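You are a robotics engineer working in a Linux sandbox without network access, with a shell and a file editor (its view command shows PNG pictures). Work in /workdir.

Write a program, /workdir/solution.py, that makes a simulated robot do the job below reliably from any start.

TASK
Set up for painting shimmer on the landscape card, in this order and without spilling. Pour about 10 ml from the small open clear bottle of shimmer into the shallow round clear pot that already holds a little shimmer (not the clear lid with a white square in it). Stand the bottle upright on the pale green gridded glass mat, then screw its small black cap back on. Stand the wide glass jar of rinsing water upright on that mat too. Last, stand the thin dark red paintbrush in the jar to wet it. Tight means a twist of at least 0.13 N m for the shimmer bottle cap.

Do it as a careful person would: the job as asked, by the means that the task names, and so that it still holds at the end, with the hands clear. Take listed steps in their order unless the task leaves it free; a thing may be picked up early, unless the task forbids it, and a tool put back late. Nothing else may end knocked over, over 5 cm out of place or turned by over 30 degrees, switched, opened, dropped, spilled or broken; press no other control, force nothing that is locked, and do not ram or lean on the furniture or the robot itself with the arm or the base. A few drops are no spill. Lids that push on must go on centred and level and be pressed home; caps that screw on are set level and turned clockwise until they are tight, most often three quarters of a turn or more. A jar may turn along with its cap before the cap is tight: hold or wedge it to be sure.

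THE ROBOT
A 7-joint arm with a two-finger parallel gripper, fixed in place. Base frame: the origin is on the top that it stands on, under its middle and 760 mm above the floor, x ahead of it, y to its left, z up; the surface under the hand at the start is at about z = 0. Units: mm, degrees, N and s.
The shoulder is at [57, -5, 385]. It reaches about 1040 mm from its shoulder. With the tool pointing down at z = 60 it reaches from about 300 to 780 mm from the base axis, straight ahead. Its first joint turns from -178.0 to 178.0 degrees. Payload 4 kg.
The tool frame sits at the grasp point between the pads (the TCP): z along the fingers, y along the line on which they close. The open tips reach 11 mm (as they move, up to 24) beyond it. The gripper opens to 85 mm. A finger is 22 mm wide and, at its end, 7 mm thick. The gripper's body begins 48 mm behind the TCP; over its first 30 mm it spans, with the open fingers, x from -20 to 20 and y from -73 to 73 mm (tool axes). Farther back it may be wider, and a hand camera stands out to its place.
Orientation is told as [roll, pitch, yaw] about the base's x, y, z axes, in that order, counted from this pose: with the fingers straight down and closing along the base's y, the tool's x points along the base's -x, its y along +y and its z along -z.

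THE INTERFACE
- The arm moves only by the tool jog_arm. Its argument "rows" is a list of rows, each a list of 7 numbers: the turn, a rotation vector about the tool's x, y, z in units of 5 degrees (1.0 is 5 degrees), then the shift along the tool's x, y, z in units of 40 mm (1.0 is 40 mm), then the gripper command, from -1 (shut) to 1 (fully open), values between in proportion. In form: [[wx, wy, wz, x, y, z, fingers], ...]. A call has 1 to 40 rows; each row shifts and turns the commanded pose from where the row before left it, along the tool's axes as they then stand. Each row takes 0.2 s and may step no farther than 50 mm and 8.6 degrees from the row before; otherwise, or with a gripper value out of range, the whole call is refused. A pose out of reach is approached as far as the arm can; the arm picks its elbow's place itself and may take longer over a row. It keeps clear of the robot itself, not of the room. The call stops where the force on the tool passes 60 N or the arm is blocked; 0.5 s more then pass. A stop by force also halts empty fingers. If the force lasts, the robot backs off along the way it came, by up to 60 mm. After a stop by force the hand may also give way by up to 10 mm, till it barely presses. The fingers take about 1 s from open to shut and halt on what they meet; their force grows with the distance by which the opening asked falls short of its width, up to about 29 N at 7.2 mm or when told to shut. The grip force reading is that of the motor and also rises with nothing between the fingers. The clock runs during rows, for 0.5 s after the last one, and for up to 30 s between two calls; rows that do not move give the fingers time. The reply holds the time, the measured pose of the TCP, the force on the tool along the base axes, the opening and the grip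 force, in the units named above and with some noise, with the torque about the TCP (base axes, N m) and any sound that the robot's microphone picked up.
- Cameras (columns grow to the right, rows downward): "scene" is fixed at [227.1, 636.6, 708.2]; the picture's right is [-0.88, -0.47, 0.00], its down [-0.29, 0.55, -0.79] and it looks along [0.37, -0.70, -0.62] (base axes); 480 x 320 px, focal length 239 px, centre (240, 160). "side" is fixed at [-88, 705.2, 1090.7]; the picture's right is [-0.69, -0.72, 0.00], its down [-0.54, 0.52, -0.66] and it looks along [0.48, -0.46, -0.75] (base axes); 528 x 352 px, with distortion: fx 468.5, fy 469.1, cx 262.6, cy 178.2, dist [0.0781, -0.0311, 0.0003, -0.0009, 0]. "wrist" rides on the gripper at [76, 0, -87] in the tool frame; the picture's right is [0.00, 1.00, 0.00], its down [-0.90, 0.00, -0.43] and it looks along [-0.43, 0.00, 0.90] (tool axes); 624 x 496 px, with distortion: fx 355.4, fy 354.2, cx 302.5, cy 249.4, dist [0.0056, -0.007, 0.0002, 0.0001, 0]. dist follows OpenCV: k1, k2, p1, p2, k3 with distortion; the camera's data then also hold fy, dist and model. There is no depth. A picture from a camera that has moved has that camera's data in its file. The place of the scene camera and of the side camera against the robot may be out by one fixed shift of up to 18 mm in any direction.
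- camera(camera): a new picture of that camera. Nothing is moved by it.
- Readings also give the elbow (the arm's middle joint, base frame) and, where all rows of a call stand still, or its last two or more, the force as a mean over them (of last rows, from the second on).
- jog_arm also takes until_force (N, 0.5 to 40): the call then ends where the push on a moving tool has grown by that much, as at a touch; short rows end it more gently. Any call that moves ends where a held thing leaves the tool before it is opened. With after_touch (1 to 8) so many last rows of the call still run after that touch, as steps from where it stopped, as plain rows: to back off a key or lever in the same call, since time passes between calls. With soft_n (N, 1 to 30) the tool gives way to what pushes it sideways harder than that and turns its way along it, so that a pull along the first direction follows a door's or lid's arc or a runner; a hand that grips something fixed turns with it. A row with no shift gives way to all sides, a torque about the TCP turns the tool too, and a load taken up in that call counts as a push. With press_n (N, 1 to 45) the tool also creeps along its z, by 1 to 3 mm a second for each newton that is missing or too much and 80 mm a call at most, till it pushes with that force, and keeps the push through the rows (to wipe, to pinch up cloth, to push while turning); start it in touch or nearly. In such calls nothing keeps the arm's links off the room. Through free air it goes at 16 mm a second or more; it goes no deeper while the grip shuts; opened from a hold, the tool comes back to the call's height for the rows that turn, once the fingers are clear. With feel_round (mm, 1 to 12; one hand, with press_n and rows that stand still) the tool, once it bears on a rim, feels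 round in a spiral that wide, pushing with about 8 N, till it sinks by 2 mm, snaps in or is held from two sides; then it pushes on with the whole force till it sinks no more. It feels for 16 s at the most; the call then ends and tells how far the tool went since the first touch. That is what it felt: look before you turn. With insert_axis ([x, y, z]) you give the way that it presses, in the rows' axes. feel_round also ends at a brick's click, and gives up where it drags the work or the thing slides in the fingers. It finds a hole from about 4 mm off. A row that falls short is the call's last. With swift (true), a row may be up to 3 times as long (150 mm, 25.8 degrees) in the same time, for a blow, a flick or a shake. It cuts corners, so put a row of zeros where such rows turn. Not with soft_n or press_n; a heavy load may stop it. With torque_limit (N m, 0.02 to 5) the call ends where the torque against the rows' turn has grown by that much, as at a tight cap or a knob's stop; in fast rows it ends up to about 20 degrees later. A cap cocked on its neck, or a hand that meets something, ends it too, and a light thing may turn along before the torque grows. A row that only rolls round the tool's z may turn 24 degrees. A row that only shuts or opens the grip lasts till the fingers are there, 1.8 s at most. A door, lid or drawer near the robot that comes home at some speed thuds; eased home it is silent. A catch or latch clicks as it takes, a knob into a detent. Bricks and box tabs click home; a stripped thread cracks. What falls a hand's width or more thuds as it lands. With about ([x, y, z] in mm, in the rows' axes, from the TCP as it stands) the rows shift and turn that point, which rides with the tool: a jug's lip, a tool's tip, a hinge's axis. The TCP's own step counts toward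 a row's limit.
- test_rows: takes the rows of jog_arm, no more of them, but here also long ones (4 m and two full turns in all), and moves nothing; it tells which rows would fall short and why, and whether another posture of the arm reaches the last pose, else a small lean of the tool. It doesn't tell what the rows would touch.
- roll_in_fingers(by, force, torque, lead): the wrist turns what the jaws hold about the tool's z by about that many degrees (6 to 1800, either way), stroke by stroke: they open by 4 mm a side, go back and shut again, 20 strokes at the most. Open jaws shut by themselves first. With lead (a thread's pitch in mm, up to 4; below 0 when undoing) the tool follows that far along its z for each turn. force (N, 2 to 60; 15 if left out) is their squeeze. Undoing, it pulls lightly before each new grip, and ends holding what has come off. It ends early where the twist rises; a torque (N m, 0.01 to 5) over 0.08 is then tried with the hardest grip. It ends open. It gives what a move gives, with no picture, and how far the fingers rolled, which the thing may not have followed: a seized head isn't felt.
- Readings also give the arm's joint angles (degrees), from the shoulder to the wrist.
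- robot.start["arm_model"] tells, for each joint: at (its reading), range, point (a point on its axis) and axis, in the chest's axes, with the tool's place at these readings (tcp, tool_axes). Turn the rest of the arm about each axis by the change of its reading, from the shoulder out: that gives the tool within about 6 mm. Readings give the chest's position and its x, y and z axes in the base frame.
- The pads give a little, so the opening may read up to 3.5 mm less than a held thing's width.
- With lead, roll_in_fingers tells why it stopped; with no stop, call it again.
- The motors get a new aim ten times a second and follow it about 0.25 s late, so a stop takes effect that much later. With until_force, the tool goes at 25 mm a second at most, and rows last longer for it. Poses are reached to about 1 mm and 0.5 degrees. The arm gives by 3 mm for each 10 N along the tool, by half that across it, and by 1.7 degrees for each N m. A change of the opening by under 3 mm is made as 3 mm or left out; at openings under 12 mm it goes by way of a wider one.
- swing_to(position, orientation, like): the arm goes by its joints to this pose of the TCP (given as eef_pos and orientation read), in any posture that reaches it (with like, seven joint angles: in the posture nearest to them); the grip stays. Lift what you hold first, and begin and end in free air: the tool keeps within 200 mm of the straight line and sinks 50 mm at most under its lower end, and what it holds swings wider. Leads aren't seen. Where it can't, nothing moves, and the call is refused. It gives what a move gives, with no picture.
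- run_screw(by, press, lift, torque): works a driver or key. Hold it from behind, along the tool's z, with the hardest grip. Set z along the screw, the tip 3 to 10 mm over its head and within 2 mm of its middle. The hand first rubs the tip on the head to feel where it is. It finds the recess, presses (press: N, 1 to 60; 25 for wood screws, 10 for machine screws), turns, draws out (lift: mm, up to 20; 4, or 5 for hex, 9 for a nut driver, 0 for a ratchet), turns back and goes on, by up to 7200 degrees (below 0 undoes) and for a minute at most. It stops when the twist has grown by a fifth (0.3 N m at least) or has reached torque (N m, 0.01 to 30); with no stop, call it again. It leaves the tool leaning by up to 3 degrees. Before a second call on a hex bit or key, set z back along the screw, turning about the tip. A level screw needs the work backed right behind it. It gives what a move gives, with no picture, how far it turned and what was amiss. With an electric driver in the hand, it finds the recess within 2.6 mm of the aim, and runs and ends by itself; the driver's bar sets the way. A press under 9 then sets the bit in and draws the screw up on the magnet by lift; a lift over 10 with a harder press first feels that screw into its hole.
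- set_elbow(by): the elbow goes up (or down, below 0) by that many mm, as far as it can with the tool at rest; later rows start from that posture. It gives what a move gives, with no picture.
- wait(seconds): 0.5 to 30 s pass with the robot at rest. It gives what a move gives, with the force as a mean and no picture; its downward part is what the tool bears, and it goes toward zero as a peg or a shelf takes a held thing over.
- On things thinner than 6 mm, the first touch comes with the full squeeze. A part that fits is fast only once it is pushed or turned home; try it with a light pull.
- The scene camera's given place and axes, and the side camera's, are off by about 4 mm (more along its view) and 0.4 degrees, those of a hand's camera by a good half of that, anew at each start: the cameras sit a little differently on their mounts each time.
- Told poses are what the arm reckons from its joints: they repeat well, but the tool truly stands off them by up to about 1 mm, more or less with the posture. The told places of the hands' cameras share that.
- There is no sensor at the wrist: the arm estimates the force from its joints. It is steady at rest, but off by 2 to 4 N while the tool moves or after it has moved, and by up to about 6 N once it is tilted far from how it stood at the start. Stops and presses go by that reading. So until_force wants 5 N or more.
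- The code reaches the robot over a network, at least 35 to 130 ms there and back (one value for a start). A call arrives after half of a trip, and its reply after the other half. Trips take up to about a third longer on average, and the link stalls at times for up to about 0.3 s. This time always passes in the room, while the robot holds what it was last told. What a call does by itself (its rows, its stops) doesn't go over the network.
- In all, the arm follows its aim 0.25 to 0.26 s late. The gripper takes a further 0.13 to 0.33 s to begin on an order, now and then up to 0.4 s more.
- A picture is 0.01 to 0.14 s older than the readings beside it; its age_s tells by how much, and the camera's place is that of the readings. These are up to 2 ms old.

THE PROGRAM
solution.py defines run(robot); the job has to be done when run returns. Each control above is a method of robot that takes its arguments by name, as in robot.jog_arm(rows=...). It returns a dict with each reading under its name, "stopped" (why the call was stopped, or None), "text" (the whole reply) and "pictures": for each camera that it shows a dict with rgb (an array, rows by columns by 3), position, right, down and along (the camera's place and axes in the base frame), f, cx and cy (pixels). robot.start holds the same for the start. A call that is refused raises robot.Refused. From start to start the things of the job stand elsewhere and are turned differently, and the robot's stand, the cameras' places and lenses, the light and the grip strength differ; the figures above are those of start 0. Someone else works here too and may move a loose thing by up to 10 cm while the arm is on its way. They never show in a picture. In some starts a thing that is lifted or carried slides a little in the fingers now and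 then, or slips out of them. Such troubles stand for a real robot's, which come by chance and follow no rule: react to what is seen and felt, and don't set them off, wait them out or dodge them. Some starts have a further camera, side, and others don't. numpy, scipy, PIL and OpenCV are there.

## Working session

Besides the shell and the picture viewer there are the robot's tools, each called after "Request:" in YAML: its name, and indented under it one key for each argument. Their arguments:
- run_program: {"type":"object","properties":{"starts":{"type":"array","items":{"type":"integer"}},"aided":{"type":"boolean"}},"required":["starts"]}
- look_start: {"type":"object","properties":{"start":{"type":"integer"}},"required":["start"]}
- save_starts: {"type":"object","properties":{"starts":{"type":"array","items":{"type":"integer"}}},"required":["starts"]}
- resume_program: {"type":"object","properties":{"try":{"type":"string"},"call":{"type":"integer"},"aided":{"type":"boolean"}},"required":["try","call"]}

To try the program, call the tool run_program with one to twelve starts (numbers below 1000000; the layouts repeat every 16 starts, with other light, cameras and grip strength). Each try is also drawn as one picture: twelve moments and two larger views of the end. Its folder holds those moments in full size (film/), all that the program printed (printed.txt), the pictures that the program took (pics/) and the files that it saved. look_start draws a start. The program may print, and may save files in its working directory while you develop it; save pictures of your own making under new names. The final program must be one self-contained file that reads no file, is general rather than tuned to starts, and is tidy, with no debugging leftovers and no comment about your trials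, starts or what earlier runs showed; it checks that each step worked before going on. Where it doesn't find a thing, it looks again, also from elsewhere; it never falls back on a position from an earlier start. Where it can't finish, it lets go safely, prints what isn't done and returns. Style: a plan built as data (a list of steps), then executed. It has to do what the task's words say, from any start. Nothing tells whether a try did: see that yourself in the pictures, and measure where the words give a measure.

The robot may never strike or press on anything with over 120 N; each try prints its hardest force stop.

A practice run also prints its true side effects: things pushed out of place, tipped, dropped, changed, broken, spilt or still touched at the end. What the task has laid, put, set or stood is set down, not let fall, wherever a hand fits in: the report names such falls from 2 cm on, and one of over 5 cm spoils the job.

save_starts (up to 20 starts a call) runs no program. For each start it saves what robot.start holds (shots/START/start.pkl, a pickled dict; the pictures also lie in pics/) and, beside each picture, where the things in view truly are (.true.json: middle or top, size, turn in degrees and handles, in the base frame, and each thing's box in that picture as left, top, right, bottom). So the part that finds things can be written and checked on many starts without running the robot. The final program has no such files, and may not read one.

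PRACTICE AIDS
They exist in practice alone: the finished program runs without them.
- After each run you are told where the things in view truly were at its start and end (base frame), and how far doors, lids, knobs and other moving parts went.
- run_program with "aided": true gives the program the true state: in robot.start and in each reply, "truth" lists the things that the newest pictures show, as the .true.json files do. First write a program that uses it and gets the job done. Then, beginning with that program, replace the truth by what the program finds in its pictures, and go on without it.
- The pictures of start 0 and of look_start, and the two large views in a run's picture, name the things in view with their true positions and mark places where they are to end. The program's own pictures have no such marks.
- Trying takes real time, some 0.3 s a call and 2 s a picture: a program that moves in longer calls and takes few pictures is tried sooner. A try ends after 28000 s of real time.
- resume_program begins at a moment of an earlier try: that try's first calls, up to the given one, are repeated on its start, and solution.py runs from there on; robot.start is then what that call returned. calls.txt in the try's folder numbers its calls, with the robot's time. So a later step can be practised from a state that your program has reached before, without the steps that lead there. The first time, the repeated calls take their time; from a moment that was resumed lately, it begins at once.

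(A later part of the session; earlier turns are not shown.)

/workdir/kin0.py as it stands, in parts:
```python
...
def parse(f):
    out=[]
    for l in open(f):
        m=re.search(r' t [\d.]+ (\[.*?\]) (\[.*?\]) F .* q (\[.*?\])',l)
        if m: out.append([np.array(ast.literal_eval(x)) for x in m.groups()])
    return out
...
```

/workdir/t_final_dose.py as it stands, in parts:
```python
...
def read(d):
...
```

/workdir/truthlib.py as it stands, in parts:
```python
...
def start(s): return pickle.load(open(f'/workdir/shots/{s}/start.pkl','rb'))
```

View /workdir/tmp/cap170.png

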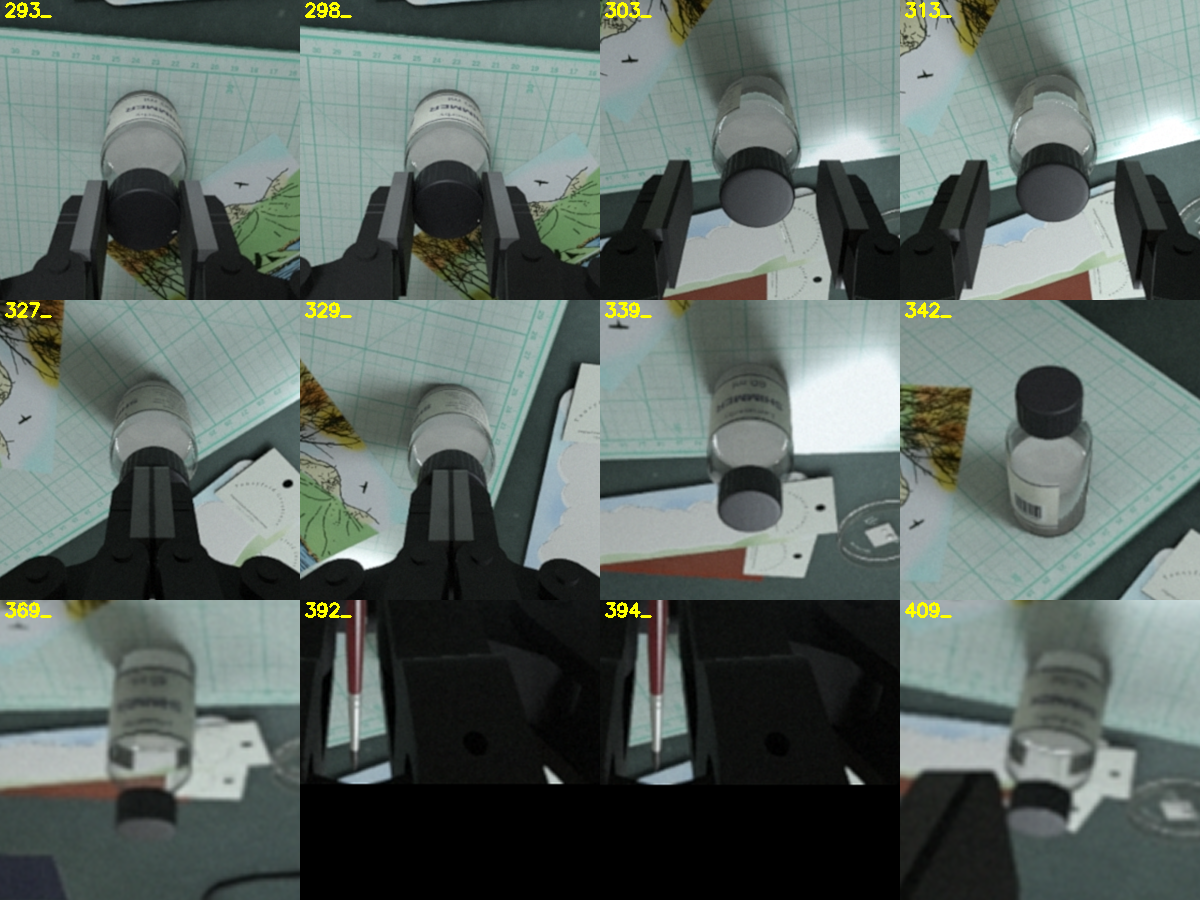

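```bash
cd /workdir && python - <<'E'
import ast,tokenize,io
s=open('solution.py').read()
t=ast.parse(s)
print(ast.get_docstring(t))
for tok in tokenize.generate_tokens(io.StringIO(s).readline):
    if tok.type==tokenize.COMMENT: print(tok.start[0],tok.string)
for n in ast.walk(t):
    if isinstance(n,(ast.FunctionDef,ast.ClassDef)) and ast.get_docstring(n) and n.lineno<1100:
        print(n.lineno,n.name,':',' '.join(ast.get_docstring(n).split()))
import collections,re
words=collections.Counter(re.findall(r'[A-Za-z_]\w*',s))
names=[n.name for n in ast.walk(t) if isinstance(n,(ast.FunctionDef,ast.ClassDef))]+[x.id for n in t.body if isinstance(n,ast.Assign) for x in ast.walk(n.targets[0]) if isinstance(x,ast.Name)]
print('unused:',[n for n in names if words[n]<2 and not n.startswith('__')])
E
grep -n "open(\|imwrite\|imread\|pickle\|sleep\|print(" solution.py
```

```text
None
12 # ---------------------------------------------------------------- geometry
151 # ---------------------------------------------------------------- the arm
369 # ---------------------------------------------------------------- pictures
559 # ---------------------------------------------------------------- the desk and what stands on it
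711 # ---------------------------------------------------------------- getting about
816 # ---------------------------------------------------------------- telling the things in pictures
817 #
818 # The desk and the mat are both green, and the things of the job are not. An edge of a round thing is
819 # (radius, height, from, to, sign): an arc on either hand, in degrees from the side that faces the camera
820 # (90 is the outline's flank), across which the picture gets greener outwards (sign 1) or inwards (-1).
1065 # ---------------------------------------------------------------- handling
1132 # Looking
1240 # Taking hold
1350 # Carrying and setting down
1473 # ---------------------------------------------------------------- the job
1523 # The shimmer
1596 # The cap
1706 # The jar and the brush
18 Trouble : A step cannot be finished.
22 Setback : Something went amiss that a fresh attempt at the step may mend.
26 Cramped : There is no safe way to take a thing from where it is to where it is to go.
34 turn : Rotation matrix of a rotation vector in degrees.
39 along : Level unit vector(s) of a heading in degrees.
57 apart : Level distance between points.
72 backed : The pose drawn back along the fingers.
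77 raised : The pose lifted to at least this height.
86 hand_pose : Fingers lean from straight down towards the heading; the camera is on the heading's side.
94 change : The shift, and the rotation vector in degrees, from one pose to another.
100 between : The pose(s) so far along from one pose to another.
109 route : Evenly spaced poses from start (left out) through the stops.
119 fingertip : How far the tips reach beyond the TCP at this opening.
124 hand_boxes : The hand as boxes (x, y and z ranges) in the tool frame; the first four are the fingers.
140 hand_points : Points on the surface of the hand, in the tool frame.
157 Chain : Kinematics for many postures at once. Like the arm, it follows a path with the least joint motion.
253 Arm : The robot's controls, in terms of tool poses in the base frame. Rows count from `aim`, the commanded pose.
376 lattice : A level square grid of points; rows run along y and columns along x.
391 Shot : A picture with its camera. `tones` holds log brightness, green over red, and green over blue.
458 find_mat : The pale square on the dark desk, or None.
484 viewing_poses : The two hand poses that show the target, clear of the fingers, from this far off along this line of sight.
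491 feature_crossings : A function of the camera mount's correction: by how much the sight lines to matched features miss each other.
527 camera_mount : The correction to the wrist camera's told place that suits the open hand's outline and the desk's features.
567 Round : An upright round thing. `foot` is the middle of its base; `taper` lists (height, radius) pairs. `sag` is the room that it is given to slide down in the fingers. `shots` holds close pictures of it for as long as it has not been touched since. It is `early` while the step before standing it on the mat is far from done.
605 Brush : `foot` is its middle as it lies, and `heading` leads from the bristles to the end of the handle.
629 Desk : The heights of what stands on the desk, and the desk's outline, beyond which there may be a wall. `inside` tells how far each cell lies within the mat, and `plain` how far within a patch of bare desk.
718 Pilot : Takes the hand from place to place, changing the arm's posture in free air where that is needed.
828 Looks : How a round thing shows in pictures; `least` is the weakest match that counts as a find. `face` is the inner radius, outer radius and height of a ring whose tone is the desk's plus `tone`, give or take `spread`.
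848 contour : Points on the edges as seen from an eye in the thing's frame, and the directions in which they get greener. Points of the left and the right side alternate.
865 edge_steps : How clearly a picture shows each edge point (about 1 at best) for each shift of the pose, and which are in view.
877 fit_edges : The pose, shifted along two axes by up to `reach`, that suits the pictures best; and how well both sides do.
893 arc_map : How nearly the pictures show the arcs of a round thing that stands at each point of a grid.
911 tone_map : How nearly the best picture shows the tone of a thing that stands at each point of a grid: 0 to 1.
925 find_round : The foot of a thing with these looks within reach of a point, or None.
944 find_brush : The middle of the dark red brush, lying at this height, and its heading from the bristles; or None.
972 ferrule_contrast : How clearly a grey ferrule and then dark bristles go on from an end of the red handle.
984 liquid_level : The height of the shimmer in the standing bottle, or None. It is read where the pale surface meets the far wall, against the dark line round the top of the label.
1009 neck_moved : How much better a shift of the held bottle's mouth against the hand explains two pictures than no shift does.
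1025 cap_slide : By how much the held cap seems to lie beyond this pose along its x, going by its dark lower edge.
1034 handle_end : How far from this pose of the held brush's middle its red handle ends; between the fingers, if none of it shows.
1043 label_turn : By how many degrees the bottle's label has followed the camera clockwise between two pictures.
1055 leans_in_jar : Whether all pictures show the red handle leaning out over the rim of the jar at this foot.
1073 side_grips : Leaning grips round an upright thing, from the robot's side first; a lean below 0 has the camera underneath. A grip is a heading and a pose in the thing's frame.
1088 bottle_grips : Grips for just carrying the bottle; the last ones are steep, for a bottle that is hemmed in.
1097 cap_grips : Grips from above; the last ones lean inwards, for a cap close to the robot.
172 headroom : Room above these points. Off the lane that leads from the robot to its work, a lamp may hang low.
179 forward : Tool axes, TCP, and each joint's point and axis.
192 step : One Newton step towards the goal: new postures, the miss before it in mm, and the joints' points.
203 give : The shift and the rotation vector (degrees) by which the tool yields to a newton from below.
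210 room : Degrees to spare before a joint's end, the mast, a singular or blocked posture, or a forearm too low or high.
220 postures : Postures that reach the pose, with the elbow swung to either side and the wrist either way round.
238 follow : Where each posture ends up along the path, and the least room that it has on the way.
288 manages : Whether the robot itself reckons that it gets through these poses.
292 jog : Runs a path; gives the reason if it was stopped.
305 off : Distance and angle from the tool to a pose.
309 move : Moves through free air and checks that the tool arrived.
316 feel : Goes slowly down to a pose where a touch is due, and at most this far beyond; tells whether it met something. The force reading wavers, so an early touch counts only if a firmer push gets no farther.
330 press : Bears down with a force, making up for the arm's sideways give, and then twists clockwise.
339 ease : Takes the weight off after a press.
344 wind_up : Turns the hand anticlockwise as far as the wrist allows.
349 swing : Changes to another posture; tells whether the robot found a way.
414 hide : Leaves out the part of the picture that these points enclose.
420 sight : The line of sight through a pixel, in the camera's axes.
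435 sample : The tones (or another image) at a 2D array of points, and which of them are in view.
448 inside : How far points lie within the mat's outline (below 0 outside).
453 floor : Height of the surface under a point.
595 shell : Points on its surface, in its own frame.
649 index : The rows and columns of the cells under these points.
656 add : Notes where a picture shows the bare desk or mat, and what the things of the job hide in it.
674 carve : Maps the space that no picture sees through. Where it hides no bare ground, it counts as low.
700 clearance : How near each row of points comes to the wall, the robot's stand, the clutter and the things.
729 clearance : How near the hand, with the points of a load, comes to anything at each of these poses.
740 passable : Whether a path keeps this clearance, or gains it as it leaves a tight start.
746 hub : The same attitude with the wrist drawn in and up, where the hand can swing freely.
752 over : A pose at cruising height from which to come down to this one, drawn back if a wall is near.
757 way : A way to the goal as its stops and the postures, the best first, of which to take one first; or None. `rate` tells how much room postures at the goal have for what is to follow.
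791 change_posture : Draws the hand in and swings to a posture that suits the stops, by way of a plain one if need be.
804 visit : Goes to the first of these poses that can be reached, by preference without a change of posture.
unused: []
1545:            print(f"{DOSE - missing:.1f} ml have left the bottle" + (", which is too much." if missing < -EXCESS else "."))
1785:            print(f"Setback: {setback}.")
1799:            print(f"Could not {name}: {trouble}.")
1800:            print("Not done:", "; ".join(step[0] for step in PLAN[number:]))
1802:        print(f"Done: {name}.")
```

```bash
cd /workdir && for d in runs/067_*; do echo "$d $(grep -ci thud $d/calls.txt) $(grep -c Setback $d/printed.txt)"; done; head -c 1200 runs/067_start500051/calls.txt; echo; grep -n "left the tool" runs/067_*/calls.txt | cut -c1-260
```

```text
runs/067_start500000 0 1
runs/067_start500017 0 1
runs/067_start500034 0 1
runs/067_start500051 0 3
runs/067_start500068 0 0
runs/067_start500085 0 1
runs/067_start500102 0 0
runs/067_start500119 0 2
runs/067_start500136 0 1
runs/067_start500153 0 0
runs/067_start500170 0 2
runs/067_start500187 0 0
1 0.5 s test_rows
2 3.0 s jog_arm
3 3.1 s camera
4 3.2 s test_rows
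5 6.9 s jog_arm
6 7.0 s camera
7 7.1 s test_rows
8 10.0 s jog_arm
9 10.1 s camera
10 10.2 s test_rows
11 12.7 s jog_arm
12 12.8 s camera
13 12.8 s test_rows
14 15.2 s jog_arm
15 15.2 s camera
16 15.3 s test_rows
17 17.4 s jog_arm
18 17.5 s camera
19 18.7 s jog_arm
20 26.0 s swing_to
21 26.0 s test_rows
22 28.4 s jog_arm
23 28.4 s camera
24 28.5 s test_rows
25 30.7 s jog_arm
26 30.7 s camera
27 30.8 s test_rows
28 33.0 s jog_arm
29 33.0 s camera
30 33.1 s test_rows
31 35.2 s jog_arm
32 35.3 s camera
33 44.7 s test_rows
34 48.4 s jog_arm
35 48.4 s camera
36 48.5 s test_rows
37 52.1 s jog_arm
38 52.2 s camera
39 53.0 s test_rows
40 56.9 s jog_arm
41 57.0 s camera
42 63.0 s jog_arm
43 74.5 s swing_to
44 74.6 s test_rows
45 77.4 s jog_arm
46 77.4 s camera
47 78.8 s jog_arm
48 79.8 s jog_arm
49 81.5 s jog_arm
50 83.1 s jog_arm
51 83.1 s camera
52 83.7 s test_rows
53 83.8 s camera
54 85.3 s jog_arm
55 85.4 s camera
56 87.2 s wait
57 88.2 s jog_arm
58 88.5 s test_rows
59 89.3 s jog_arm
60 90.5 s jog_arm
61 91.6 s jog_arm
62 92.8 s jog_arm
63 94.9 s jog_arm
64 96.9 s jog_arm
65 98.3 s jog_arm
66 100.2 s jog_arm
67 101.5 s jo
```

Request:
run_program:
  starts: [500204,500221,500238,500255,600000,600017,600034,600051,600068,600085,600102,600119]

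```text
start 500204: the program ran to its end; ended at 533 s after 359 calls; force stops 0; side effects: none; picture: runs/068_start500204/film.png
truly, at the start (base frame, mm): shimmer bottle middle [429.0, 623.0, 37.0], turned 34.0 degrees; clear shimmer pot middle [466.0, 473.0, 15.0], turned 53.0 degrees; glass craft mat middle [333.0, 390.0, 3.0], turned 0.0 degrees; rinsing jar middle [261.0, 733.0, 37.0], turned 116.0 degrees; fine red paintbrush middle [384.0, 230.0, 7.0], turned 10.0 degrees; ochre pastel lid middle [73.0, 451.0, 12.0], turned 86.0 degrees; blank card middle [-125.0, 490.0, 0.0], turned 88.0 degrees; peach pastel lid middle [67.0, 542.0, 12.0], turned 103.0 degrees; ochre pastel pan middle [73.0, 451.0, 7.0], turned 86.0 degrees; sealed leaf stamp pack middle [110.0, 808.0, 390.0], turned 0.0 degrees; empty cellophane sleeve middle [1.0, 342.0, 1.0], its own corners [[-24.0, 269.0, 0.0], [58.0, 289.0, 1.0], [26.0, 415.0, 2.0], [-56.0, 395.0, 2.0]], 100% lying open; peach pastel pan middle [67.0, 542.0, 7.0], turned 103.0 degrees; black ink pad lid middle [-100.0, 635.0, 14.0], turned 3.0 degrees; punch lever middle [-310.0, 540.0, 71.0], turned to -0.0 degrees (shut 0.0, open 16.0); black ink pad middle [-100.0, 635.0, 8.0], turned 3.0 degrees; blue paintbrush middle [80.0, 623.0, 9.0], turned 0.0 degrees
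truly, at the end (base frame, mm): shimmer bottle middle [356.0, 516.0, 42.0], turned -167.0 degrees; clear shimmer pot middle [466.0, 473.0, 15.0], turned 53.0 degrees; glass craft mat middle [333.0, 390.0, 3.0], turned 0.0 degrees; rinsing jar middle [212.0, 506.0, 42.0], turned 116.0 degrees; fine red paintbrush middle [188.0, 512.0, 78.0], turned -15.0 degrees; ochre pastel lid middle [73.0, 451.0, 12.0], turned 86.0 degrees; ochre pastel pan middle [73.0, 451.0, 7.0], turned 86.0 degrees; peach pastel lid middle [67.0, 542.0, 12.0], turned 103.0 degrees; peach pastel pan middle [67.0, 542.0, 7.0], turned 103.0 degrees; shimmer bottle cap middle [356.0, 516.0, 75.0], turned -130.0 degrees; blue paintbrush middle [80.0, 623.0, 9.0], turned 0.0 degrees; empty cellophane sleeve middle [1.0, 342.0, 1.0], its own corners [[-24.0, 269.0, 0.0], [58.0, 289.0, 1.0], [26.0, 415.0, 2.0], [-56.0, 395.0, 2.0]], 100% lying open; white brush tray middle [80.0, 645.0, 7.0], turned 0.0 degrees; yellow paintbrush middle [80.0, 660.0, 8.0], turned 0.0 degrees; blank card middle [-125.0, 490.0, 0.0], turned 88.0 degrees; landscape card middle [388.0, 398.0, 7.0], turned -46.0 degrees
truly, parts that move: punch lever turns from 0 (shut) to 16 (open) degrees: -0 at the start, -0 to -0 on the way, -0 at the end
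Done: look over the desk.
9.0 ml have left the bottle.
Done: pour about 10 ml of shimmer into the pot.
Done: stand the bottle on the mat.
Done: set the cap on the bottle.
Done: screw the cap tight.
Done: stand the jar on the mat.
Done: stand the brush in the jar.

start 500221: the program ran to its end; ended at 500 s after 258 calls; force stops 0; side effects: none; picture: runs/068_start500221/film.png
truly, at the start (base frame, mm): shimmer bottle middle [351.0, 575.0, 37.0], turned 0.0 degrees; clear shimmer pot middle [511.0, 258.0, 15.0], turned -168.0 degrees; glass craft mat middle [383.0, 340.0, 3.0], turned 0.0 degrees; rinsing jar middle [297.0, 700.0, 37.0], turned -174.0 degrees; fine red paintbrush middle [486.0, 172.0, 7.0], turned -176.0 degrees; sealed leaf stamp pack middle [160.0, 758.0, 390.0], turned 0.0 degrees; peach pastel lid middle [117.0, 492.0, 12.0], turned 103.0 degrees; ochre pastel lid middle [123.0, 401.0, 12.0], turned 86.0 degrees; peach pastel pan middle [117.0, 492.0, 7.0], turned 103.0 degrees; ochre pastel pan middle [123.0, 401.0, 7.0], turned 86.0 degrees; blue paintbrush middle [130.0, 573.0, 9.0], turned 0.0 degrees; white brush tray middle [130.0, 595.0, 7.0], turned 0.0 degrees; yellow paintbrush middle [130.0, 610.0, 8.0], turned 0.0 degrees; empty cellophane sleeve middle [51.0, 292.0, 1.0], its own corners [[26.0, 219.0, 0.0], [108.0, 239.0, 1.0], [76.0, 365.0, 2.0], [-6.0, 345.0, 2.0]], 100% lying open; black ink pad lid middle [-50.0, 585.0, 14.0], turned 3.0 degrees; blank card middle [-75.0, 440.0, 0.0], turned 88.0 degrees
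truly, at the end (base frame, mm): shimmer bottle middle [392.0, 252.0, 42.0], turned 147.0 degrees; clear shimmer pot middle [511.0, 258.0, 15.0], turned -168.0 degrees; glass craft mat middle [383.0, 340.0, 3.0], turned 0.0 degrees; rinsing jar middle [297.0, 459.0, 42.0], turned -173.0 degrees; fine red paintbrush middle [283.0, 481.0, 78.0], turned -57.0 degrees; peach pastel lid middle [117.0, 492.0, 12.0], turned 103.0 degrees; ochre pastel lid middle [123.0, 401.0, 12.0], turned 86.0 degrees; peach pastel pan middle [117.0, 492.0, 7.0], turned 103.0 degrees; ochre pastel pan middle [123.0, 401.0, 7.0], turned 86.0 degrees; blue paintbrush middle [130.0, 573.0, 9.0], turned 0.0 degrees; white brush tray middle [130.0, 595.0, 7.0], turned 0.0 degrees; yellow paintbrush middle [130.0, 610.0, 8.0], turned 0.0 degrees; sealed leaf stamp pack middle [160.0, 758.0, 390.0], turned 0.0 degrees; brush pot middle [190.0, 715.0, 48.0], turned 0.0 degrees; shimmer bottle cap middle [392.0, 252.0, 75.0], turned -170.0 degrees; white mixing cup middle [415.0, 575.0, 20.0], turned 0.0 degrees
Done: look over the desk.
9.3 ml have left the bottle.
Done: pour about 10 ml of shimmer into the pot.
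Done: stand the bottle on the mat.
Done: set the cap on the bottle.
Done: screw the cap tight.
Done: stand the jar on the mat.
Done: stand the brush in the jar.

start 500238: the program ran to its end; ended at 542 s after 350 calls; force stops 0; side effects: none; picture: runs/068_start500238/film.png
truly, at the start (base frame, mm): shimmer bottle middle [734.0, 473.0, 37.0], turned 56.0 degrees; clear shimmer pot middle [524.0, 395.0, 15.0], turned 10.0 degrees; glass craft mat middle [383.0, 290.0, 3.0], turned 0.0 degrees; rinsing jar middle [296.0, 540.0, 37.0], turned 88.0 degrees; fine red paintbrush middle [294.0, 207.0, 7.0], turned -105.0 degrees; landscape card middle [438.0, 298.0, 7.0], turned -46.0 degrees; cloud stencil pack middle [624.0, 272.0, 4.0], turned 9.0 degrees; red rubber stamp strip middle [644.0, 277.0, 2.0], turned -9.0 degrees; shimmer bottle cap middle [500.0, 30.0, 7.0], turned 0.0 degrees; clear pot lid middle [633.0, 435.0, 5.0], turned -134.0 degrees; small glaze swatch middle [636.0, 434.0, 3.0], turned 28.0 degrees
truly, at the end (base frame, mm): shimmer bottle middle [433.0, 419.0, 42.0], turned -25.0 degrees; clear shimmer pot middle [524.0, 395.0, 15.0], turned 10.0 degrees; glass craft mat middle [383.0, 290.0, 3.0], turned 0.0 degrees; rinsing jar middle [288.0, 407.0, 42.0], turned 89.0 degrees; fine red paintbrush middle [277.0, 430.0, 78.0], turned -59.0 degrees; ochre pastel lid middle [123.0, 351.0, 12.0], turned 86.0 degrees; peach pastel pan middle [117.0, 442.0, 7.0], turned 103.0 degrees; ochre pastel pan middle [123.0, 351.0, 7.0], turned 86.0 degrees; blue paintbrush middle [130.0, 523.0, 9.0], turned 0.0 degrees; white brush tray middle [130.0, 545.0, 7.0], turned 0.0 degrees; yellow paintbrush middle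 [130.0, 560.0, 8.0], turned 0.0 degrees; shimmer bottle cap middle [433.0, 419.0, 75.0], turned -108.0 degrees; sealed leaf stamp pack middle [160.0, 708.0, 390.0], turned 0.0 degrees; brush pot middle [190.0, 665.0, 48.0], turned 0.0 degrees; empty cellophane sleeve middle [51.0, 242.0, 1.0], its own corners [[26.0, 169.0, 0.0], [108.0, 189.0, 1.0], [76.0, 315.0, 2.0], [-6.0, 295.0, 2.0]], 100% lying open; white mixing cup middle [415.0, 525.0, 20.0], turned 0.0 degrees
Done: look over the desk.
10.8 ml have left the bottle.
Done: pour about 10 ml of shimmer into the pot.
Done: stand the bottle on the mat.
Done: set the cap on the bottle.
Done: screw the cap tight.
Done: stand the jar on the mat.
Done: stand the brush in the jar.

start 500255: the program ran to its end; ended at 619 s after 431 calls; force stops 0; side effects: none; picture: runs/068_start500255/film.png
truly, at the start (base frame, mm): shimmer bottle middle [557.0, 630.0, 37.0], turned 43.0 degrees; clear shimmer pot middle [550.0, 260.0, 15.0], turned -97.0 degrees; glass craft mat middle [433.0, 390.0, 3.0], turned 0.0 degrees; rinsing jar middle [355.0, 741.0, 37.0], turned -5.0 degrees; fine red paintbrush middle [366.0, 339.0, 7.0], turned 172.0 degrees; ochre pastel lid middle [173.0, 451.0, 12.0], turned 86.0 degrees; ochre pastel pan middle [173.0, 451.0, 7.0], turned 86.0 degrees; peach pastel lid middle [167.0, 542.0, 12.0], turned 103.0 degrees; peach pastel pan middle [167.0, 542.0, 7.0], turned 103.0 degrees; empty cellophane sleeve middle [101.0, 342.0, 1.0], its own corners [[76.0, 269.0, 0.0], [158.0, 289.0, 1.0], [126.0, 415.0, 2.0], [44.0, 395.0, 2.0]], 100% lying open; blank card middle [-25.0, 490.0, 0.0], turned 88.0 degrees; blue paintbrush middle [180.0, 623.0, 9.0], turned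 0.0 degrees; sealed leaf stamp pack middle [210.0, 808.0, 390.0], turned 0.0 degrees; white brush tray middle [180.0, 645.0, 7.0], turned 0.0 degrees; black ink pad lid middle [0.0, 635.0, 14.0], turned 3.0 degrees; yellow paintbrush middle [180.0, 660.0, 8.0], turned 0.0 degrees
truly, at the end (base frame, mm): shimmer bottle middle [463.0, 259.0, 42.0], turned 0.0 degrees; clear shimmer pot middle [550.0, 260.0, 15.0], turned -97.0 degrees; glass craft mat middle [433.0, 390.0, 3.0], turned 0.0 degrees; rinsing jar middle [355.0, 506.0, 42.0], turned 35.0 degrees; fine red paintbrush middle [376.0, 520.0, 78.0], turned -149.0 degrees; ochre pastel lid middle [173.0, 451.0, 12.0], turned 86.0 degrees; ochre pastel pan middle [173.0, 451.0, 7.0], turned 86.0 degrees; peach pastel lid middle [167.0, 542.0, 12.0], turned 103.0 degrees; peach pastel pan middle [167.0, 542.0, 7.0], turned 103.0 degrees; blue paintbrush middle [180.0, 623.0, 9.0], turned 0.0 degrees; white brush tray middle [180.0, 645.0, 7.0], turned 0.0 degrees; yellow paintbrush middle [180.0, 660.0, 8.0], turned 0.0 degrees; empty cellophane sleeve middle [101.0, 342.0, 1.0], its own corners [[76.0, 269.0, 0.0], [158.0, 289.0, 1.0], [126.0, 415.0, 2.0], [44.0, 395.0, 2.0]], 100% lying open; shimmer bottle cap middle [463.0, 259.0, 75.0], turned -167.0 degrees; landscape card middle [488.0, 399.0, 7.0], turned -46.0 degrees; white mixing cup middle [465.0, 625.0, 20.0], turned 0.0 degrees
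Done: look over the desk.
Setback: the bottle has slid in the fingers.
Setback: the bottle has slid in the fingers.
9.6 ml have left the bottle.
Done: pour about 10 ml of shimmer into the pot.
Done: stand the bottle on the mat.
Done: set the cap on the bottle.
Done: screw the cap tight.
Done: stand the jar on the mat.
Done: stand the brush in the jar.

start 600000: the program ran to its end; ended at 595 s after 335 calls; force stops 0; side effects: none; picture: runs/068_start600000/film.png
truly, at the start (base frame, mm): shimmer bottle middle [727.0, 102.0, 37.0], turned 4.0 degrees; clear shimmer pot middle [464.0, 205.0, 15.0], turned 30.0 degrees; glass craft mat middle [370.0, 111.0, 3.0], turned -45.0 degrees; rinsing jar middle [632.0, 445.0, 37.0], turned -133.0 degrees; fine red paintbrush middle [279.0, 144.0, 7.0], turned 4.0 degrees; landscape card middle [415.0, 78.0, 7.0], turned -91.0 degrees; white mixing cup middle [559.0, 255.0, 20.0], turned -45.0 degrees; cloud stencil pack middle [527.0, -72.0, 4.0], turned -36.0 degrees; clear pot lid middle [649.0, 37.0, 5.0], turned -179.0 degrees; small glaze swatch middle [650.0, 34.0, 3.0], turned -17.0 degrees; red rubber stamp strip middle [545.0, -83.0, 2.0], turned -54.0 degrees; with love foam sticker middle [647.0, 336.0, 1.0], turned -42.0 degrees; ochre pastel lid middle [229.0, 338.0, 12.0], turned 41.0 degrees; ochre pastel pan middle [229.0, 338.0, 7.0], turned 41.0 degrees; peach pastel lid middle [289.0, 406.0, 12.0], turned 58.0 degrees; peach pastel pan middle [289.0, 406.0, 7.0], turned 58.0 degrees
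truly, at the end (base frame, mm): shimmer bottle middle [541.0, 129.0, 42.0], turned -64.0 degrees; clear shimmer pot middle [464.0, 205.0, 15.0], turned 30.0 degrees; glass craft mat middle [370.0, 111.0, 3.0], turned -45.0 degrees; rinsing jar middle [377.0, 265.0, 42.0], turned -85.0 degrees; fine red paintbrush middle [393.0, 245.0, 78.0], turned 131.0 degrees; shimmer bottle cap middle [541.0, 129.0, 75.0], turned 147.0 degrees; landscape card middle [415.0, 78.0, 7.0], turned -91.0 degrees; ochre pastel lid middle [229.0, 338.0, 12.0], turned 41.0 degrees; ochre pastel pan middle [229.0, 338.0, 7.0], turned 41.0 degrees; white mixing cup middle [559.0, 255.0, 20.0], turned -45.0 degrees; peach pastel lid middle [289.0, 406.0, 12.0], turned 58.0 degrees; peach pastel pan middle [289.0, 406.0, 7.0], turned 58.0 degrees; blue paintbrush middle [356.0, 455.0, 9.0], turned -45.0 degrees; empty cellophane sleeve middle [101.0, 312.0, 1.0], its own corners [[31.0, 278.0, 0.0], [104.0, 234.0, 1.0], [171.0, 346.0, 2.0], [98.0, 389.0, 2.0]], 100% lying open; white brush tray middle [371.0, 470.0, 7.0], turned -45.0 degrees; cloud stencil pack middle [527.0, -72.0, 4.0], turned -36.0 degrees
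Done: look over the desk.
9.1 ml have left the bottle.
Done: pour about 10 ml of shimmer into the pot.
Setback: the bottle has slid in the fingers.
Done: stand the bottle on the mat.
Done: set the cap on the bottle.
Done: screw the cap tight.
Setback: the rinsing jar is not to be seen in its place.
Setback: the rinsing jar is not firmly in the fingers.
Done: stand the jar on the mat.
Done: stand the brush in the jar.

start 600017: the program ran to its end; ended at 558 s after 356 calls; force stops 0; side effects: none; picture: runs/068_start600017/film.png
truly, at the start (base frame, mm): shimmer bottle middle [549.0, 626.0, 37.0], turned -102.0 degrees; clear shimmer pot middle [468.0, 452.0, 15.0], turned 110.0 degrees; glass craft mat middle [333.0, 390.0, 3.0], turned 0.0 degrees; rinsing jar middle [285.0, 735.0, 37.0], turned 109.0 degrees; fine red paintbrush middle [211.0, 419.0, 7.0], turned 65.0 degrees; shimmer bottle cap middle [450.0, 130.0, 7.0], turned 0.0 degrees
truly, at the end (base frame, mm): shimmer bottle middle [350.0, 519.0, 42.0], turned 150.0 degrees; clear shimmer pot middle [468.0, 452.0, 15.0], turned 110.0 degrees; glass craft mat middle [333.0, 390.0, 3.0], turned 0.0 degrees; rinsing jar middle [310.0, 318.0, 42.0], turned -162.0 degrees; fine red paintbrush middle [285.0, 322.0, 78.0], turned -8.0 degrees; landscape card middle [388.0, 398.0, 7.0], turned -46.0 degrees; shimmer bottle cap middle [350.0, 519.0, 75.0], turned 50.0 degrees; cloud stencil pack middle [574.0, 372.0, 4.0], turned 9.0 degrees; red rubber stamp strip middle [594.0, 377.0, 2.0], turned -9.0 degrees; ochre pastel lid middle [73.0, 451.0, 12.0], turned 86.0 degrees; ochre pastel pan middle [73.0, 451.0, 7.0], turned 86.0 degrees; empty cellophane sleeve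 middle [1.0, 342.0, 1.0], its own corners [[-24.0, 269.0, 0.0], [58.0, 289.0, 1.0], [26.0, 415.0, 2.0], [-56.0, 395.0, 2.0]], 100% lying open
Done: look over the desk.
9.7 ml have left the bottle.
Done: pour about 10 ml of shimmer into the pot.
Done: stand the bottle on the mat.
Done: set the cap on the bottle.
Done: screw the cap tight.
Done: stand the jar on the mat.
Done: stand the brush in the jar.

start 600034: the program ran to its end; ended at 557 s after 345 calls; force stops 0; side effects: none; picture: runs/068_start600034/film.png
truly, at the start (base frame, mm): shimmer bottle middle [594.0, 583.0, 37.0], turned 79.0 degrees; clear shimmer pot middle [299.0, 437.0, 15.0], turned 49.0 degrees; glass craft mat middle [383.0, 290.0, 3.0], turned 0.0 degrees; rinsing jar middle [307.0, 658.0, 37.0], turned 72.0 degrees; fine red paintbrush middle [318.0, 165.0, 7.0], turned 170.0 degrees; sealed leaf stamp pack middle [160.0, 708.0, 390.0], turned 0.0 degrees; peach pastel lid middle [117.0, 442.0, 12.0], turned 103.0 degrees; blue paintbrush middle [130.0, 523.0, 9.0], turned 0.0 degrees; peach pastel pan middle [117.0, 442.0, 7.0], turned 103.0 degrees; yellow paintbrush middle [130.0, 560.0, 8.0], turned 0.0 degrees; white brush tray middle [130.0, 545.0, 7.0], turned 0.0 degrees; ochre pastel lid middle [123.0, 351.0, 12.0], turned 86.0 degrees; ochre pastel pan middle [123.0, 351.0, 7.0], turned 86.0 degrees; brush pot middle [190.0, 665.0, 48.0], turned 0.0 degrees; black ink pad lid middle [-50.0, 535.0, 14.0], turned 3.0 degrees; black ink pad middle [-50.0, 535.0, 8.0], turned 3.0 degrees
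truly, at the end (base frame, mm): shimmer bottle middle [290.0, 347.0, 42.0], turned 6.0 degrees; clear shimmer pot middle [299.0, 437.0, 15.0], turned 49.0 degrees; glass craft mat middle [383.0, 290.0, 3.0], turned 0.0 degrees; rinsing jar middle [491.0, 405.0, 42.0], turned 72.0 degrees; fine red paintbrush middle [488.0, 430.0, 78.0], turned -77.0 degrees; landscape card middle [438.0, 298.0, 7.0], turned -46.0 degrees; cloud stencil pack middle [624.0, 272.0, 4.0], turned 9.0 degrees; red rubber stamp strip middle [644.0, 277.0, 2.0], turned -9.0 degrees; shimmer bottle cap middle [290.0, 347.0, 75.0], turned 133.0 degrees; clear pot lid middle [633.0, 435.0, 5.0], turned -134.0 degrees; small glaze swatch middle [636.0, 434.0, 3.0], turned 28.0 degrees; white mixing cup middle [415.0, 525.0, 20.0], turned 0.0 degrees; navy card middle [820.0, 190.0, 0.0], turned 86.0 degrees; ochre pastel lid middle [123.0, 351.0, 12.0], turned 86.0 degrees; ochre pastel pan middle [123.0, 351.0, 7.0], turned 86.0 degrees
Done: look over the desk.
11.1 ml have left the bottle.
Done: pour about 10 ml of shimmer into the pot.
Done: stand the bottle on the mat.
Done: set the cap on the bottle.
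Done: screw the cap tight.
Done: stand the jar on the mat.
Done: stand the brush in the jar.

start 600051: the program ran to its end; ended at 527 s after 340 calls; force stops 0; side effects: none; picture: runs/068_start600051/film.png
truly, at the start (base frame, mm): shimmer bottle middle [489.0, 568.0, 37.0], turned 20.0 degrees; clear shimmer pot middle [508.0, 458.0, 15.0], turned 103.0 degrees; glass craft mat middle [383.0, 340.0, 3.0], turned 0.0 degrees; rinsing jar middle [306.0, 740.0, 37.0], turned 71.0 degrees; fine red paintbrush middle [292.0, 410.0, 7.0], turned -85.0 degrees; landscape card middle [438.0, 348.0, 7.0], turned -46.0 degrees; cloud stencil pack middle [624.0, 322.0, 4.0], turned 9.0 degrees; shimmer bottle cap middle [500.0, 80.0, 7.0], turned 0.0 degrees; white mixing cup middle [415.0, 575.0, 20.0], turned 0.0 degrees; red rubber stamp strip middle [644.0, 327.0, 2.0], turned -9.0 degrees; ochre pastel lid middle [123.0, 401.0, 12.0], turned 86.0 degrees
truly, at the end (base frame, mm): shimmer bottle middle [421.0, 470.0, 42.0], turned 169.0 degrees; clear shimmer pot middle [508.0, 458.0, 15.0], turned 103.0 degrees; glass craft mat middle [383.0, 340.0, 3.0], turned 0.0 degrees; rinsing jar middle [445.0, 236.0, 42.0], turned -18.0 degrees; fine red paintbrush middle [459.0, 215.0, 78.0], turned 122.0 degrees; landscape card middle [438.0, 349.0, 9.0], turned -46.0 degrees; shimmer bottle cap middle [421.0, 470.0, 75.0], turned -134.0 degrees; cloud stencil pack middle [624.0, 322.0, 4.0], turned 9.0 degrees; red rubber stamp strip middle [644.0, 327.0, 2.0], turned -9.0 degrees; ochre pastel lid middle [123.0, 401.0, 12.0], turned 86.0 degrees; ochre pastel pan middle [123.0, 401.0, 7.0], turned 86.0 degrees; empty cellophane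 sleeve middle [51.0, 292.0, 1.0], its own corners [[26.0, 219.0, 0.0], [108.0, 239.0, 1.0], [76.0, 365.0, 2.0], [-6.0, 345.0, 2.0]], 100% lying open
Done: look over the desk.
10.8 ml have left the bottle.
Done: pour about 10 ml of shimmer into the pot.
Done: stand the bottle on the mat.
Done: set the cap on the bottle.
Done: screw the cap tight.
Done: stand the jar on the mat.
Done: stand the brush in the jar.

start 600068: the program ran to its end; ended at 696 s after 447 calls; force stops 0; side effects: none; picture: runs/068_start600068/film.png
truly, at the start (base frame, mm): shimmer bottle middle [578.0, 170.0, 37.0], turned 7.0 degrees; clear shimmer pot middle [379.0, 509.0, 15.0], turned -153.0 degrees; glass craft mat middle [290.0, 467.0, 3.0], turned -90.0 degrees; rinsing jar middle [574.0, 527.0, 37.0], turned -142.0 degrees; fine red paintbrush middle [317.0, 598.0, 7.0], turned 176.0 degrees; purple heat tool plug middle [738.0, 65.0, 110.0], turned -90.0 degrees; clamp lamp plug middle [738.0, -50.0, 110.0], turned -90.0 degrees; heat tool switch middle [372.0, -150.0, 59.0], slid to 0.0 (shut 0.0, open 12.0); small glaze swatch middle [434.0, 214.0, 3.0], turned -62.0 degrees; clear pot lid middle [435.0, 217.0, 5.0], turned 136.0 degrees; purple heat tool cord middle [491.0, -127.0, 6.0]; purple heat tool middle [352.0, -150.0, 28.0], turned 180.0 degrees; bead jar lid middle [675.0, 230.0, 44.0], turned -90.0 degrees; bead jar middle [675.0, 230.0, 23.0], turned -90.0 degrees; cloud stencil pack middle [272.0, 226.0, 4.0], turned -81.0 degrees; red rubber stamp strip middle [277.0, 206.0, 2.0], turned -99.0 degrees
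truly, at the end (base frame, mm): shimmer bottle middle [424.0, 430.0, 42.0], turned -161.0 degrees; clear shimmer pot middle [379.0, 509.0, 15.0], turned -153.0 degrees; glass craft mat middle [290.0, 467.0, 3.0], turned -90.0 degrees; rinsing jar middle [221.0, 491.0, 42.0], turned -136.0 degrees; fine red paintbrush middle [245.0, 484.0, 78.0], turned 163.0 degrees; shimmer bottle cap middle [424.0, 430.0, 75.0], turned 103.0 degrees; landscape card middle [298.0, 412.0, 7.0], turned -136.0 degrees; cloud stencil pack middle [272.0, 226.0, 4.0], turned -81.0 degrees; red rubber stamp strip middle [277.0, 206.0, 2.0], turned -99.0 degrees; white mixing cup middle [525.0, 435.0, 20.0], turned -90.0 degrees; clear pot lid middle [435.0, 217.0, 5.0], turned 136.0 degrees; ochre pastel lid middle [351.0, 727.0, 12.0], turned -4.0 degrees; ochre pastel pan middle [351.0, 727.0, 7.0], turned -4.0 degrees; peach pastel lid middle [442.0, 733.0, 12.0], turned 13.0 degrees; peach pastel pan middle [442.0, 733.0, 7.0], turned 13.0 degrees
truly, parts that move: heat tool switch slides from 0 (shut) to 12 (open) mm: 0 at the start, 0 to 0 on the way, 0 at the end
Done: look over the desk.
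Setback: the bottle has slid in the fingers.
Setback: the bottle has slid in the fingers.
10.2 ml have left the bottle.
Done: pour about 10 ml of shimmer into the pot.
Done: stand the bottle on the mat.
Done: set the cap on the bottle.
Done: screw the cap tight.
Done: stand the jar on the mat.
Setback: the arm did not get through (stopped in row 4: the held thing left the tool; the commanded pose is now the measured one).
Done: stand the brush in the jar.

start 600085: the program ran to its end; ended at 869 s after 519 calls; force stops 0; side effects: none; picture: runs/068_start600085/film.png
truly, at the start (base frame, mm): shimmer bottle middle [619.0, 683.0, 37.0], turned -116.0 degrees; clear shimmer pot middle [190.0, 441.0, 15.0], turned -158.0 degrees; glass craft mat middle [283.0, 390.0, 3.0], turned 0.0 degrees; rinsing jar middle [209.0, 777.0, 37.0], turned -61.0 degrees; fine red paintbrush middle [235.0, 261.0, 7.0], turned -147.0 degrees; landscape card middle [338.0, 398.0, 7.0], turned -46.0 degrees; shimmer bottle cap middle [400.0, 130.0, 7.0], turned 0.0 degrees; cloud stencil pack middle [524.0, 372.0, 4.0], turned 9.0 degrees; red rubber stamp strip middle [544.0, 377.0, 2.0], turned -9.0 degrees
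truly, at the end (base frame, mm): shimmer bottle middle [250.0, 501.0, 42.0], turned -142.0 degrees; clear shimmer pot middle [190.0, 441.0, 15.0], turned -158.0 degrees; glass craft mat middle [283.0, 390.0, 3.0], turned 0.0 degrees; rinsing jar middle [415.0, 456.0, 42.0], turned -115.0 degrees; fine red paintbrush middle [439.0, 463.0, 78.0], turned -160.0 degrees; shimmer bottle cap middle [250.0, 501.0, 75.0], turned -139.0 degrees; landscape card middle [338.0, 398.0, 7.0], turned -46.0 degrees; cloud stencil pack middle [524.0, 372.0, 4.0], turned 9.0 degrees; red rubber stamp strip middle [544.0, 377.0, 2.0], turned -9.0 degrees; clear pot lid middle [533.0, 535.0, 5.0], turned -134.0 degrees; small glaze swatch middle [536.0, 534.0, 3.0], turned 28.0 degrees; white mixing cup middle [315.0, 625.0, 20.0], turned 0.0 degrees; ochre pastel lid middle [23.0, 451.0, 12.0], turned 86.0 degrees; ochre pastel pan middle [23.0, 451.0, 7.0], turned 86.0 degrees; navy card middle [720.0, 290.0, 0.0], turned 86.0 degrees
Done: look over the desk.
Setback: the bottle has slid in the fingers.
Setback: the bottle has slid in the fingers.
9.9 ml have left the bottle.
Done: pour about 10 ml of shimmer into the pot.
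Done: stand the bottle on the mat.
Done: set the cap on the bottle.
Done: screw the cap tight.
Setback: the arm did not get through (stopped in row 11: the held thing left the tool; the commanded pose is now the measured one).
Done: stand the jar on the mat.
Done: stand the brush in the jar.

start 600102: the program ran to its end; ended at 627 s after 418 calls; force stops 0; side effects: none; picture: runs/068_start600102/film.png
truly, at the start (base frame, mm): shimmer bottle middle [501.0, 650.0, 37.0], turned -39.0 degrees; clear shimmer pot middle [125.0, 370.0, 15.0], turned 118.0 degrees; glass craft mat middle [233.0, 340.0, 3.0], turned 0.0 degrees; rinsing jar middle [151.0, 718.0, 37.0], turned 82.0 degrees; fine red paintbrush middle [277.0, 243.0, 7.0], turned -22.0 degrees; landscape card middle [288.0, 348.0, 7.0], turned -46.0 degrees; cloud stencil pack middle [474.0, 322.0, 4.0], turned 9.0 degrees; red rubber stamp strip middle [494.0, 327.0, 2.0], turned -9.0 degrees; shimmer bottle cap middle [350.0, 80.0, 7.0], turned 0.0 degrees; clear pot lid middle [483.0, 485.0, 5.0], turned -134.0 degrees; small glaze swatch middle [486.0, 484.0, 3.0], turned 28.0 degrees
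truly, at the end (base frame, mm): shimmer bottle middle [194.0, 429.0, 42.0], turned -57.0 degrees; clear shimmer pot middle [125.0, 370.0, 15.0], turned 118.0 degrees; glass craft mat middle [233.0, 340.0, 3.0], turned 0.0 degrees; rinsing jar middle [345.0, 455.0, 42.0], turned 83.0 degrees; fine red paintbrush middle [371.0, 457.0, 78.0], turned 179.0 degrees; shimmer bottle cap middle [194.0, 429.0, 75.0], turned -122.0 degrees; landscape card middle [288.0, 348.0, 7.0], turned -46.0 degrees; white mixing cup middle [265.0, 575.0, 20.0], turned 0.0 degrees; clear pot lid middle [483.0, 485.0, 5.0], turned -134.0 degrees; small glaze swatch middle [486.0, 484.0, 3.0], turned 28.0 degrees; cloud stencil pack middle [474.0, 322.0, 4.0], turned 9.0 degrees; with love foam sticker middle [270.0, 695.0, 1.0], turned 3.0 degrees; ochre pastel lid middle [-27.0, 401.0, 12.0], turned 86.0 degrees; red rubber stamp strip middle [494.0, 327.0, 2.0], turned -9.0 degrees; ochre pastel pan middle [-27.0, 401.0, 7.0], turned 86.0 degrees; peach pastel lid middle [-33.0, 492.0, 12.0], turned 103.0 degrees
Done: look over the desk.
10.0 ml have left the bottle.
Done: pour about 10 ml of shimmer into the pot.
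Done: stand the bottle on the mat.
Done: set the cap on the bottle.
Done: screw the cap tight.
Done: stand the jar on the mat.
Setback: the arm did not get through (stopped in row 21: the held thing left the tool; the commanded pose is now the measured one).
Done: stand the brush in the jar.

start 600119: the program ran to its end; ended at 478 s after 348 calls; force stops 0; side effects: none; picture: runs/068_start600119/film.png
truly, at the start (base frame, mm): shimmer bottle middle [298.0, 684.0, 37.0], turned 168.0 degrees; clear shimmer pot middle [520.0, 266.0, 15.0], turned -47.0 degrees; glass craft mat middle [383.0, 390.0, 3.0], turned 0.0 degrees; rinsing jar middle [293.0, 769.0, 37.0], turned -80.0 degrees; fine red paintbrush middle [310.0, 337.0, 7.0], turned -83.0 degrees; ochre pastel lid middle [123.0, 451.0, 12.0], turned 86.0 degrees; sealed leaf stamp pack middle [160.0, 808.0, 390.0], turned 0.0 degrees; peach pastel lid middle [117.0, 542.0, 12.0], turned 103.0 degrees; ochre pastel pan middle [123.0, 451.0, 7.0], turned 86.0 degrees; peach pastel pan middle [117.0, 542.0, 7.0], turned 103.0 degrees; blue paintbrush middle [130.0, 623.0, 9.0], turned 0.0 degrees; white brush tray middle [130.0, 645.0, 7.0], turned 0.0 degrees; empty cellophane sleeve middle [51.0, 342.0, 1.0], its own corners [[26.0, 269.0, 0.0], [108.0, 289.0, 1.0], [76.0, 415.0, 2.0], [-6.0, 395.0, 2.0]], 100% lying open; yellow paintbrush middle [130.0, 660.0, 8.0], turned 0.0 degrees; blank card middle [-75.0, 490.0, 0.0], turned 88.0 degrees; black ink pad lid middle [-50.0, 635.0, 14.0], turned 3.0 degrees
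truly, at the end (base frame, mm): shimmer bottle middle [359.0, 476.0, 42.0], turned 60.0 degrees; clear shimmer pot middle [520.0, 266.0, 15.0], turned -47.0 degrees; glass craft mat middle [383.0, 390.0, 3.0], turned 0.0 degrees; rinsing jar middle [498.0, 504.0, 42.0], turned -80.0 degrees; fine red paintbrush middle [492.0, 529.0, 78.0], turned -71.0 degrees; shimmer bottle cap middle [359.0, 476.0, 75.0], turned -69.0 degrees; landscape card middle [438.0, 398.0, 7.0], turned -46.0 degrees; white mixing cup middle [415.0, 625.0, 20.0], turned 0.0 degrees; cloud stencil pack middle [624.0, 372.0, 4.0], turned 9.0 degrees; red rubber stamp strip middle [644.0, 377.0, 2.0], turned -9.0 degrees; clear pot lid middle [633.0, 535.0, 5.0], turned -134.0 degrees; small glaze swatch middle [636.0, 534.0, 3.0], turned 28.0 degrees; ochre pastel lid middle [123.0, 451.0, 12.0], turned 86.0 degrees; ochre pastel pan middle [123.0, 451.0, 7.0], turned 86.0 degrees; with love foam sticker middle [420.0, 745.0, 1.0], turned 3.0 degrees; peach pastel lid middle [117.0, 542.0, 12.0], turned 103.0 degrees
Done: look over the desk.
10.3 ml have left the bottle.
Done: pour about 10 ml of shimmer into the pot.
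Done: stand the bottle on the mat.
Done: set the cap on the bottle.
Done: screw the cap tight.
Done: stand the jar on the mat.
Done: stand the brush in the jar.
```

```bash
cd /workdir && python - <<'E'
import glob,json,numpy as np,cv2
d='runs/068_start600051/pics/'
fs=sorted(glob.glob(d+'*wrist.png'))
print(len(fs),[f.split('/')[-1][:3] for f in fs[-16:]])
sel=[fs[i] for i in (-12,-11,-9,-8,-2,-1)]
t=[]
for f in sel:
    im=cv2.imread(f); cv2.putText(im,f.split('/')[-1][:3],(4,20),0,0.7,(0,255,255),2); t.append(im)
cv2.imwrite('tmp/card051.png',np.vstack([np.hstack(t[:3]),np.hstack(t[3:])]))
E
```

```text
110 ['303', '306', '309', '313', '319', '338', '343', '346', '349', '360', '362', '364', '366', '368', '378', '381']
```

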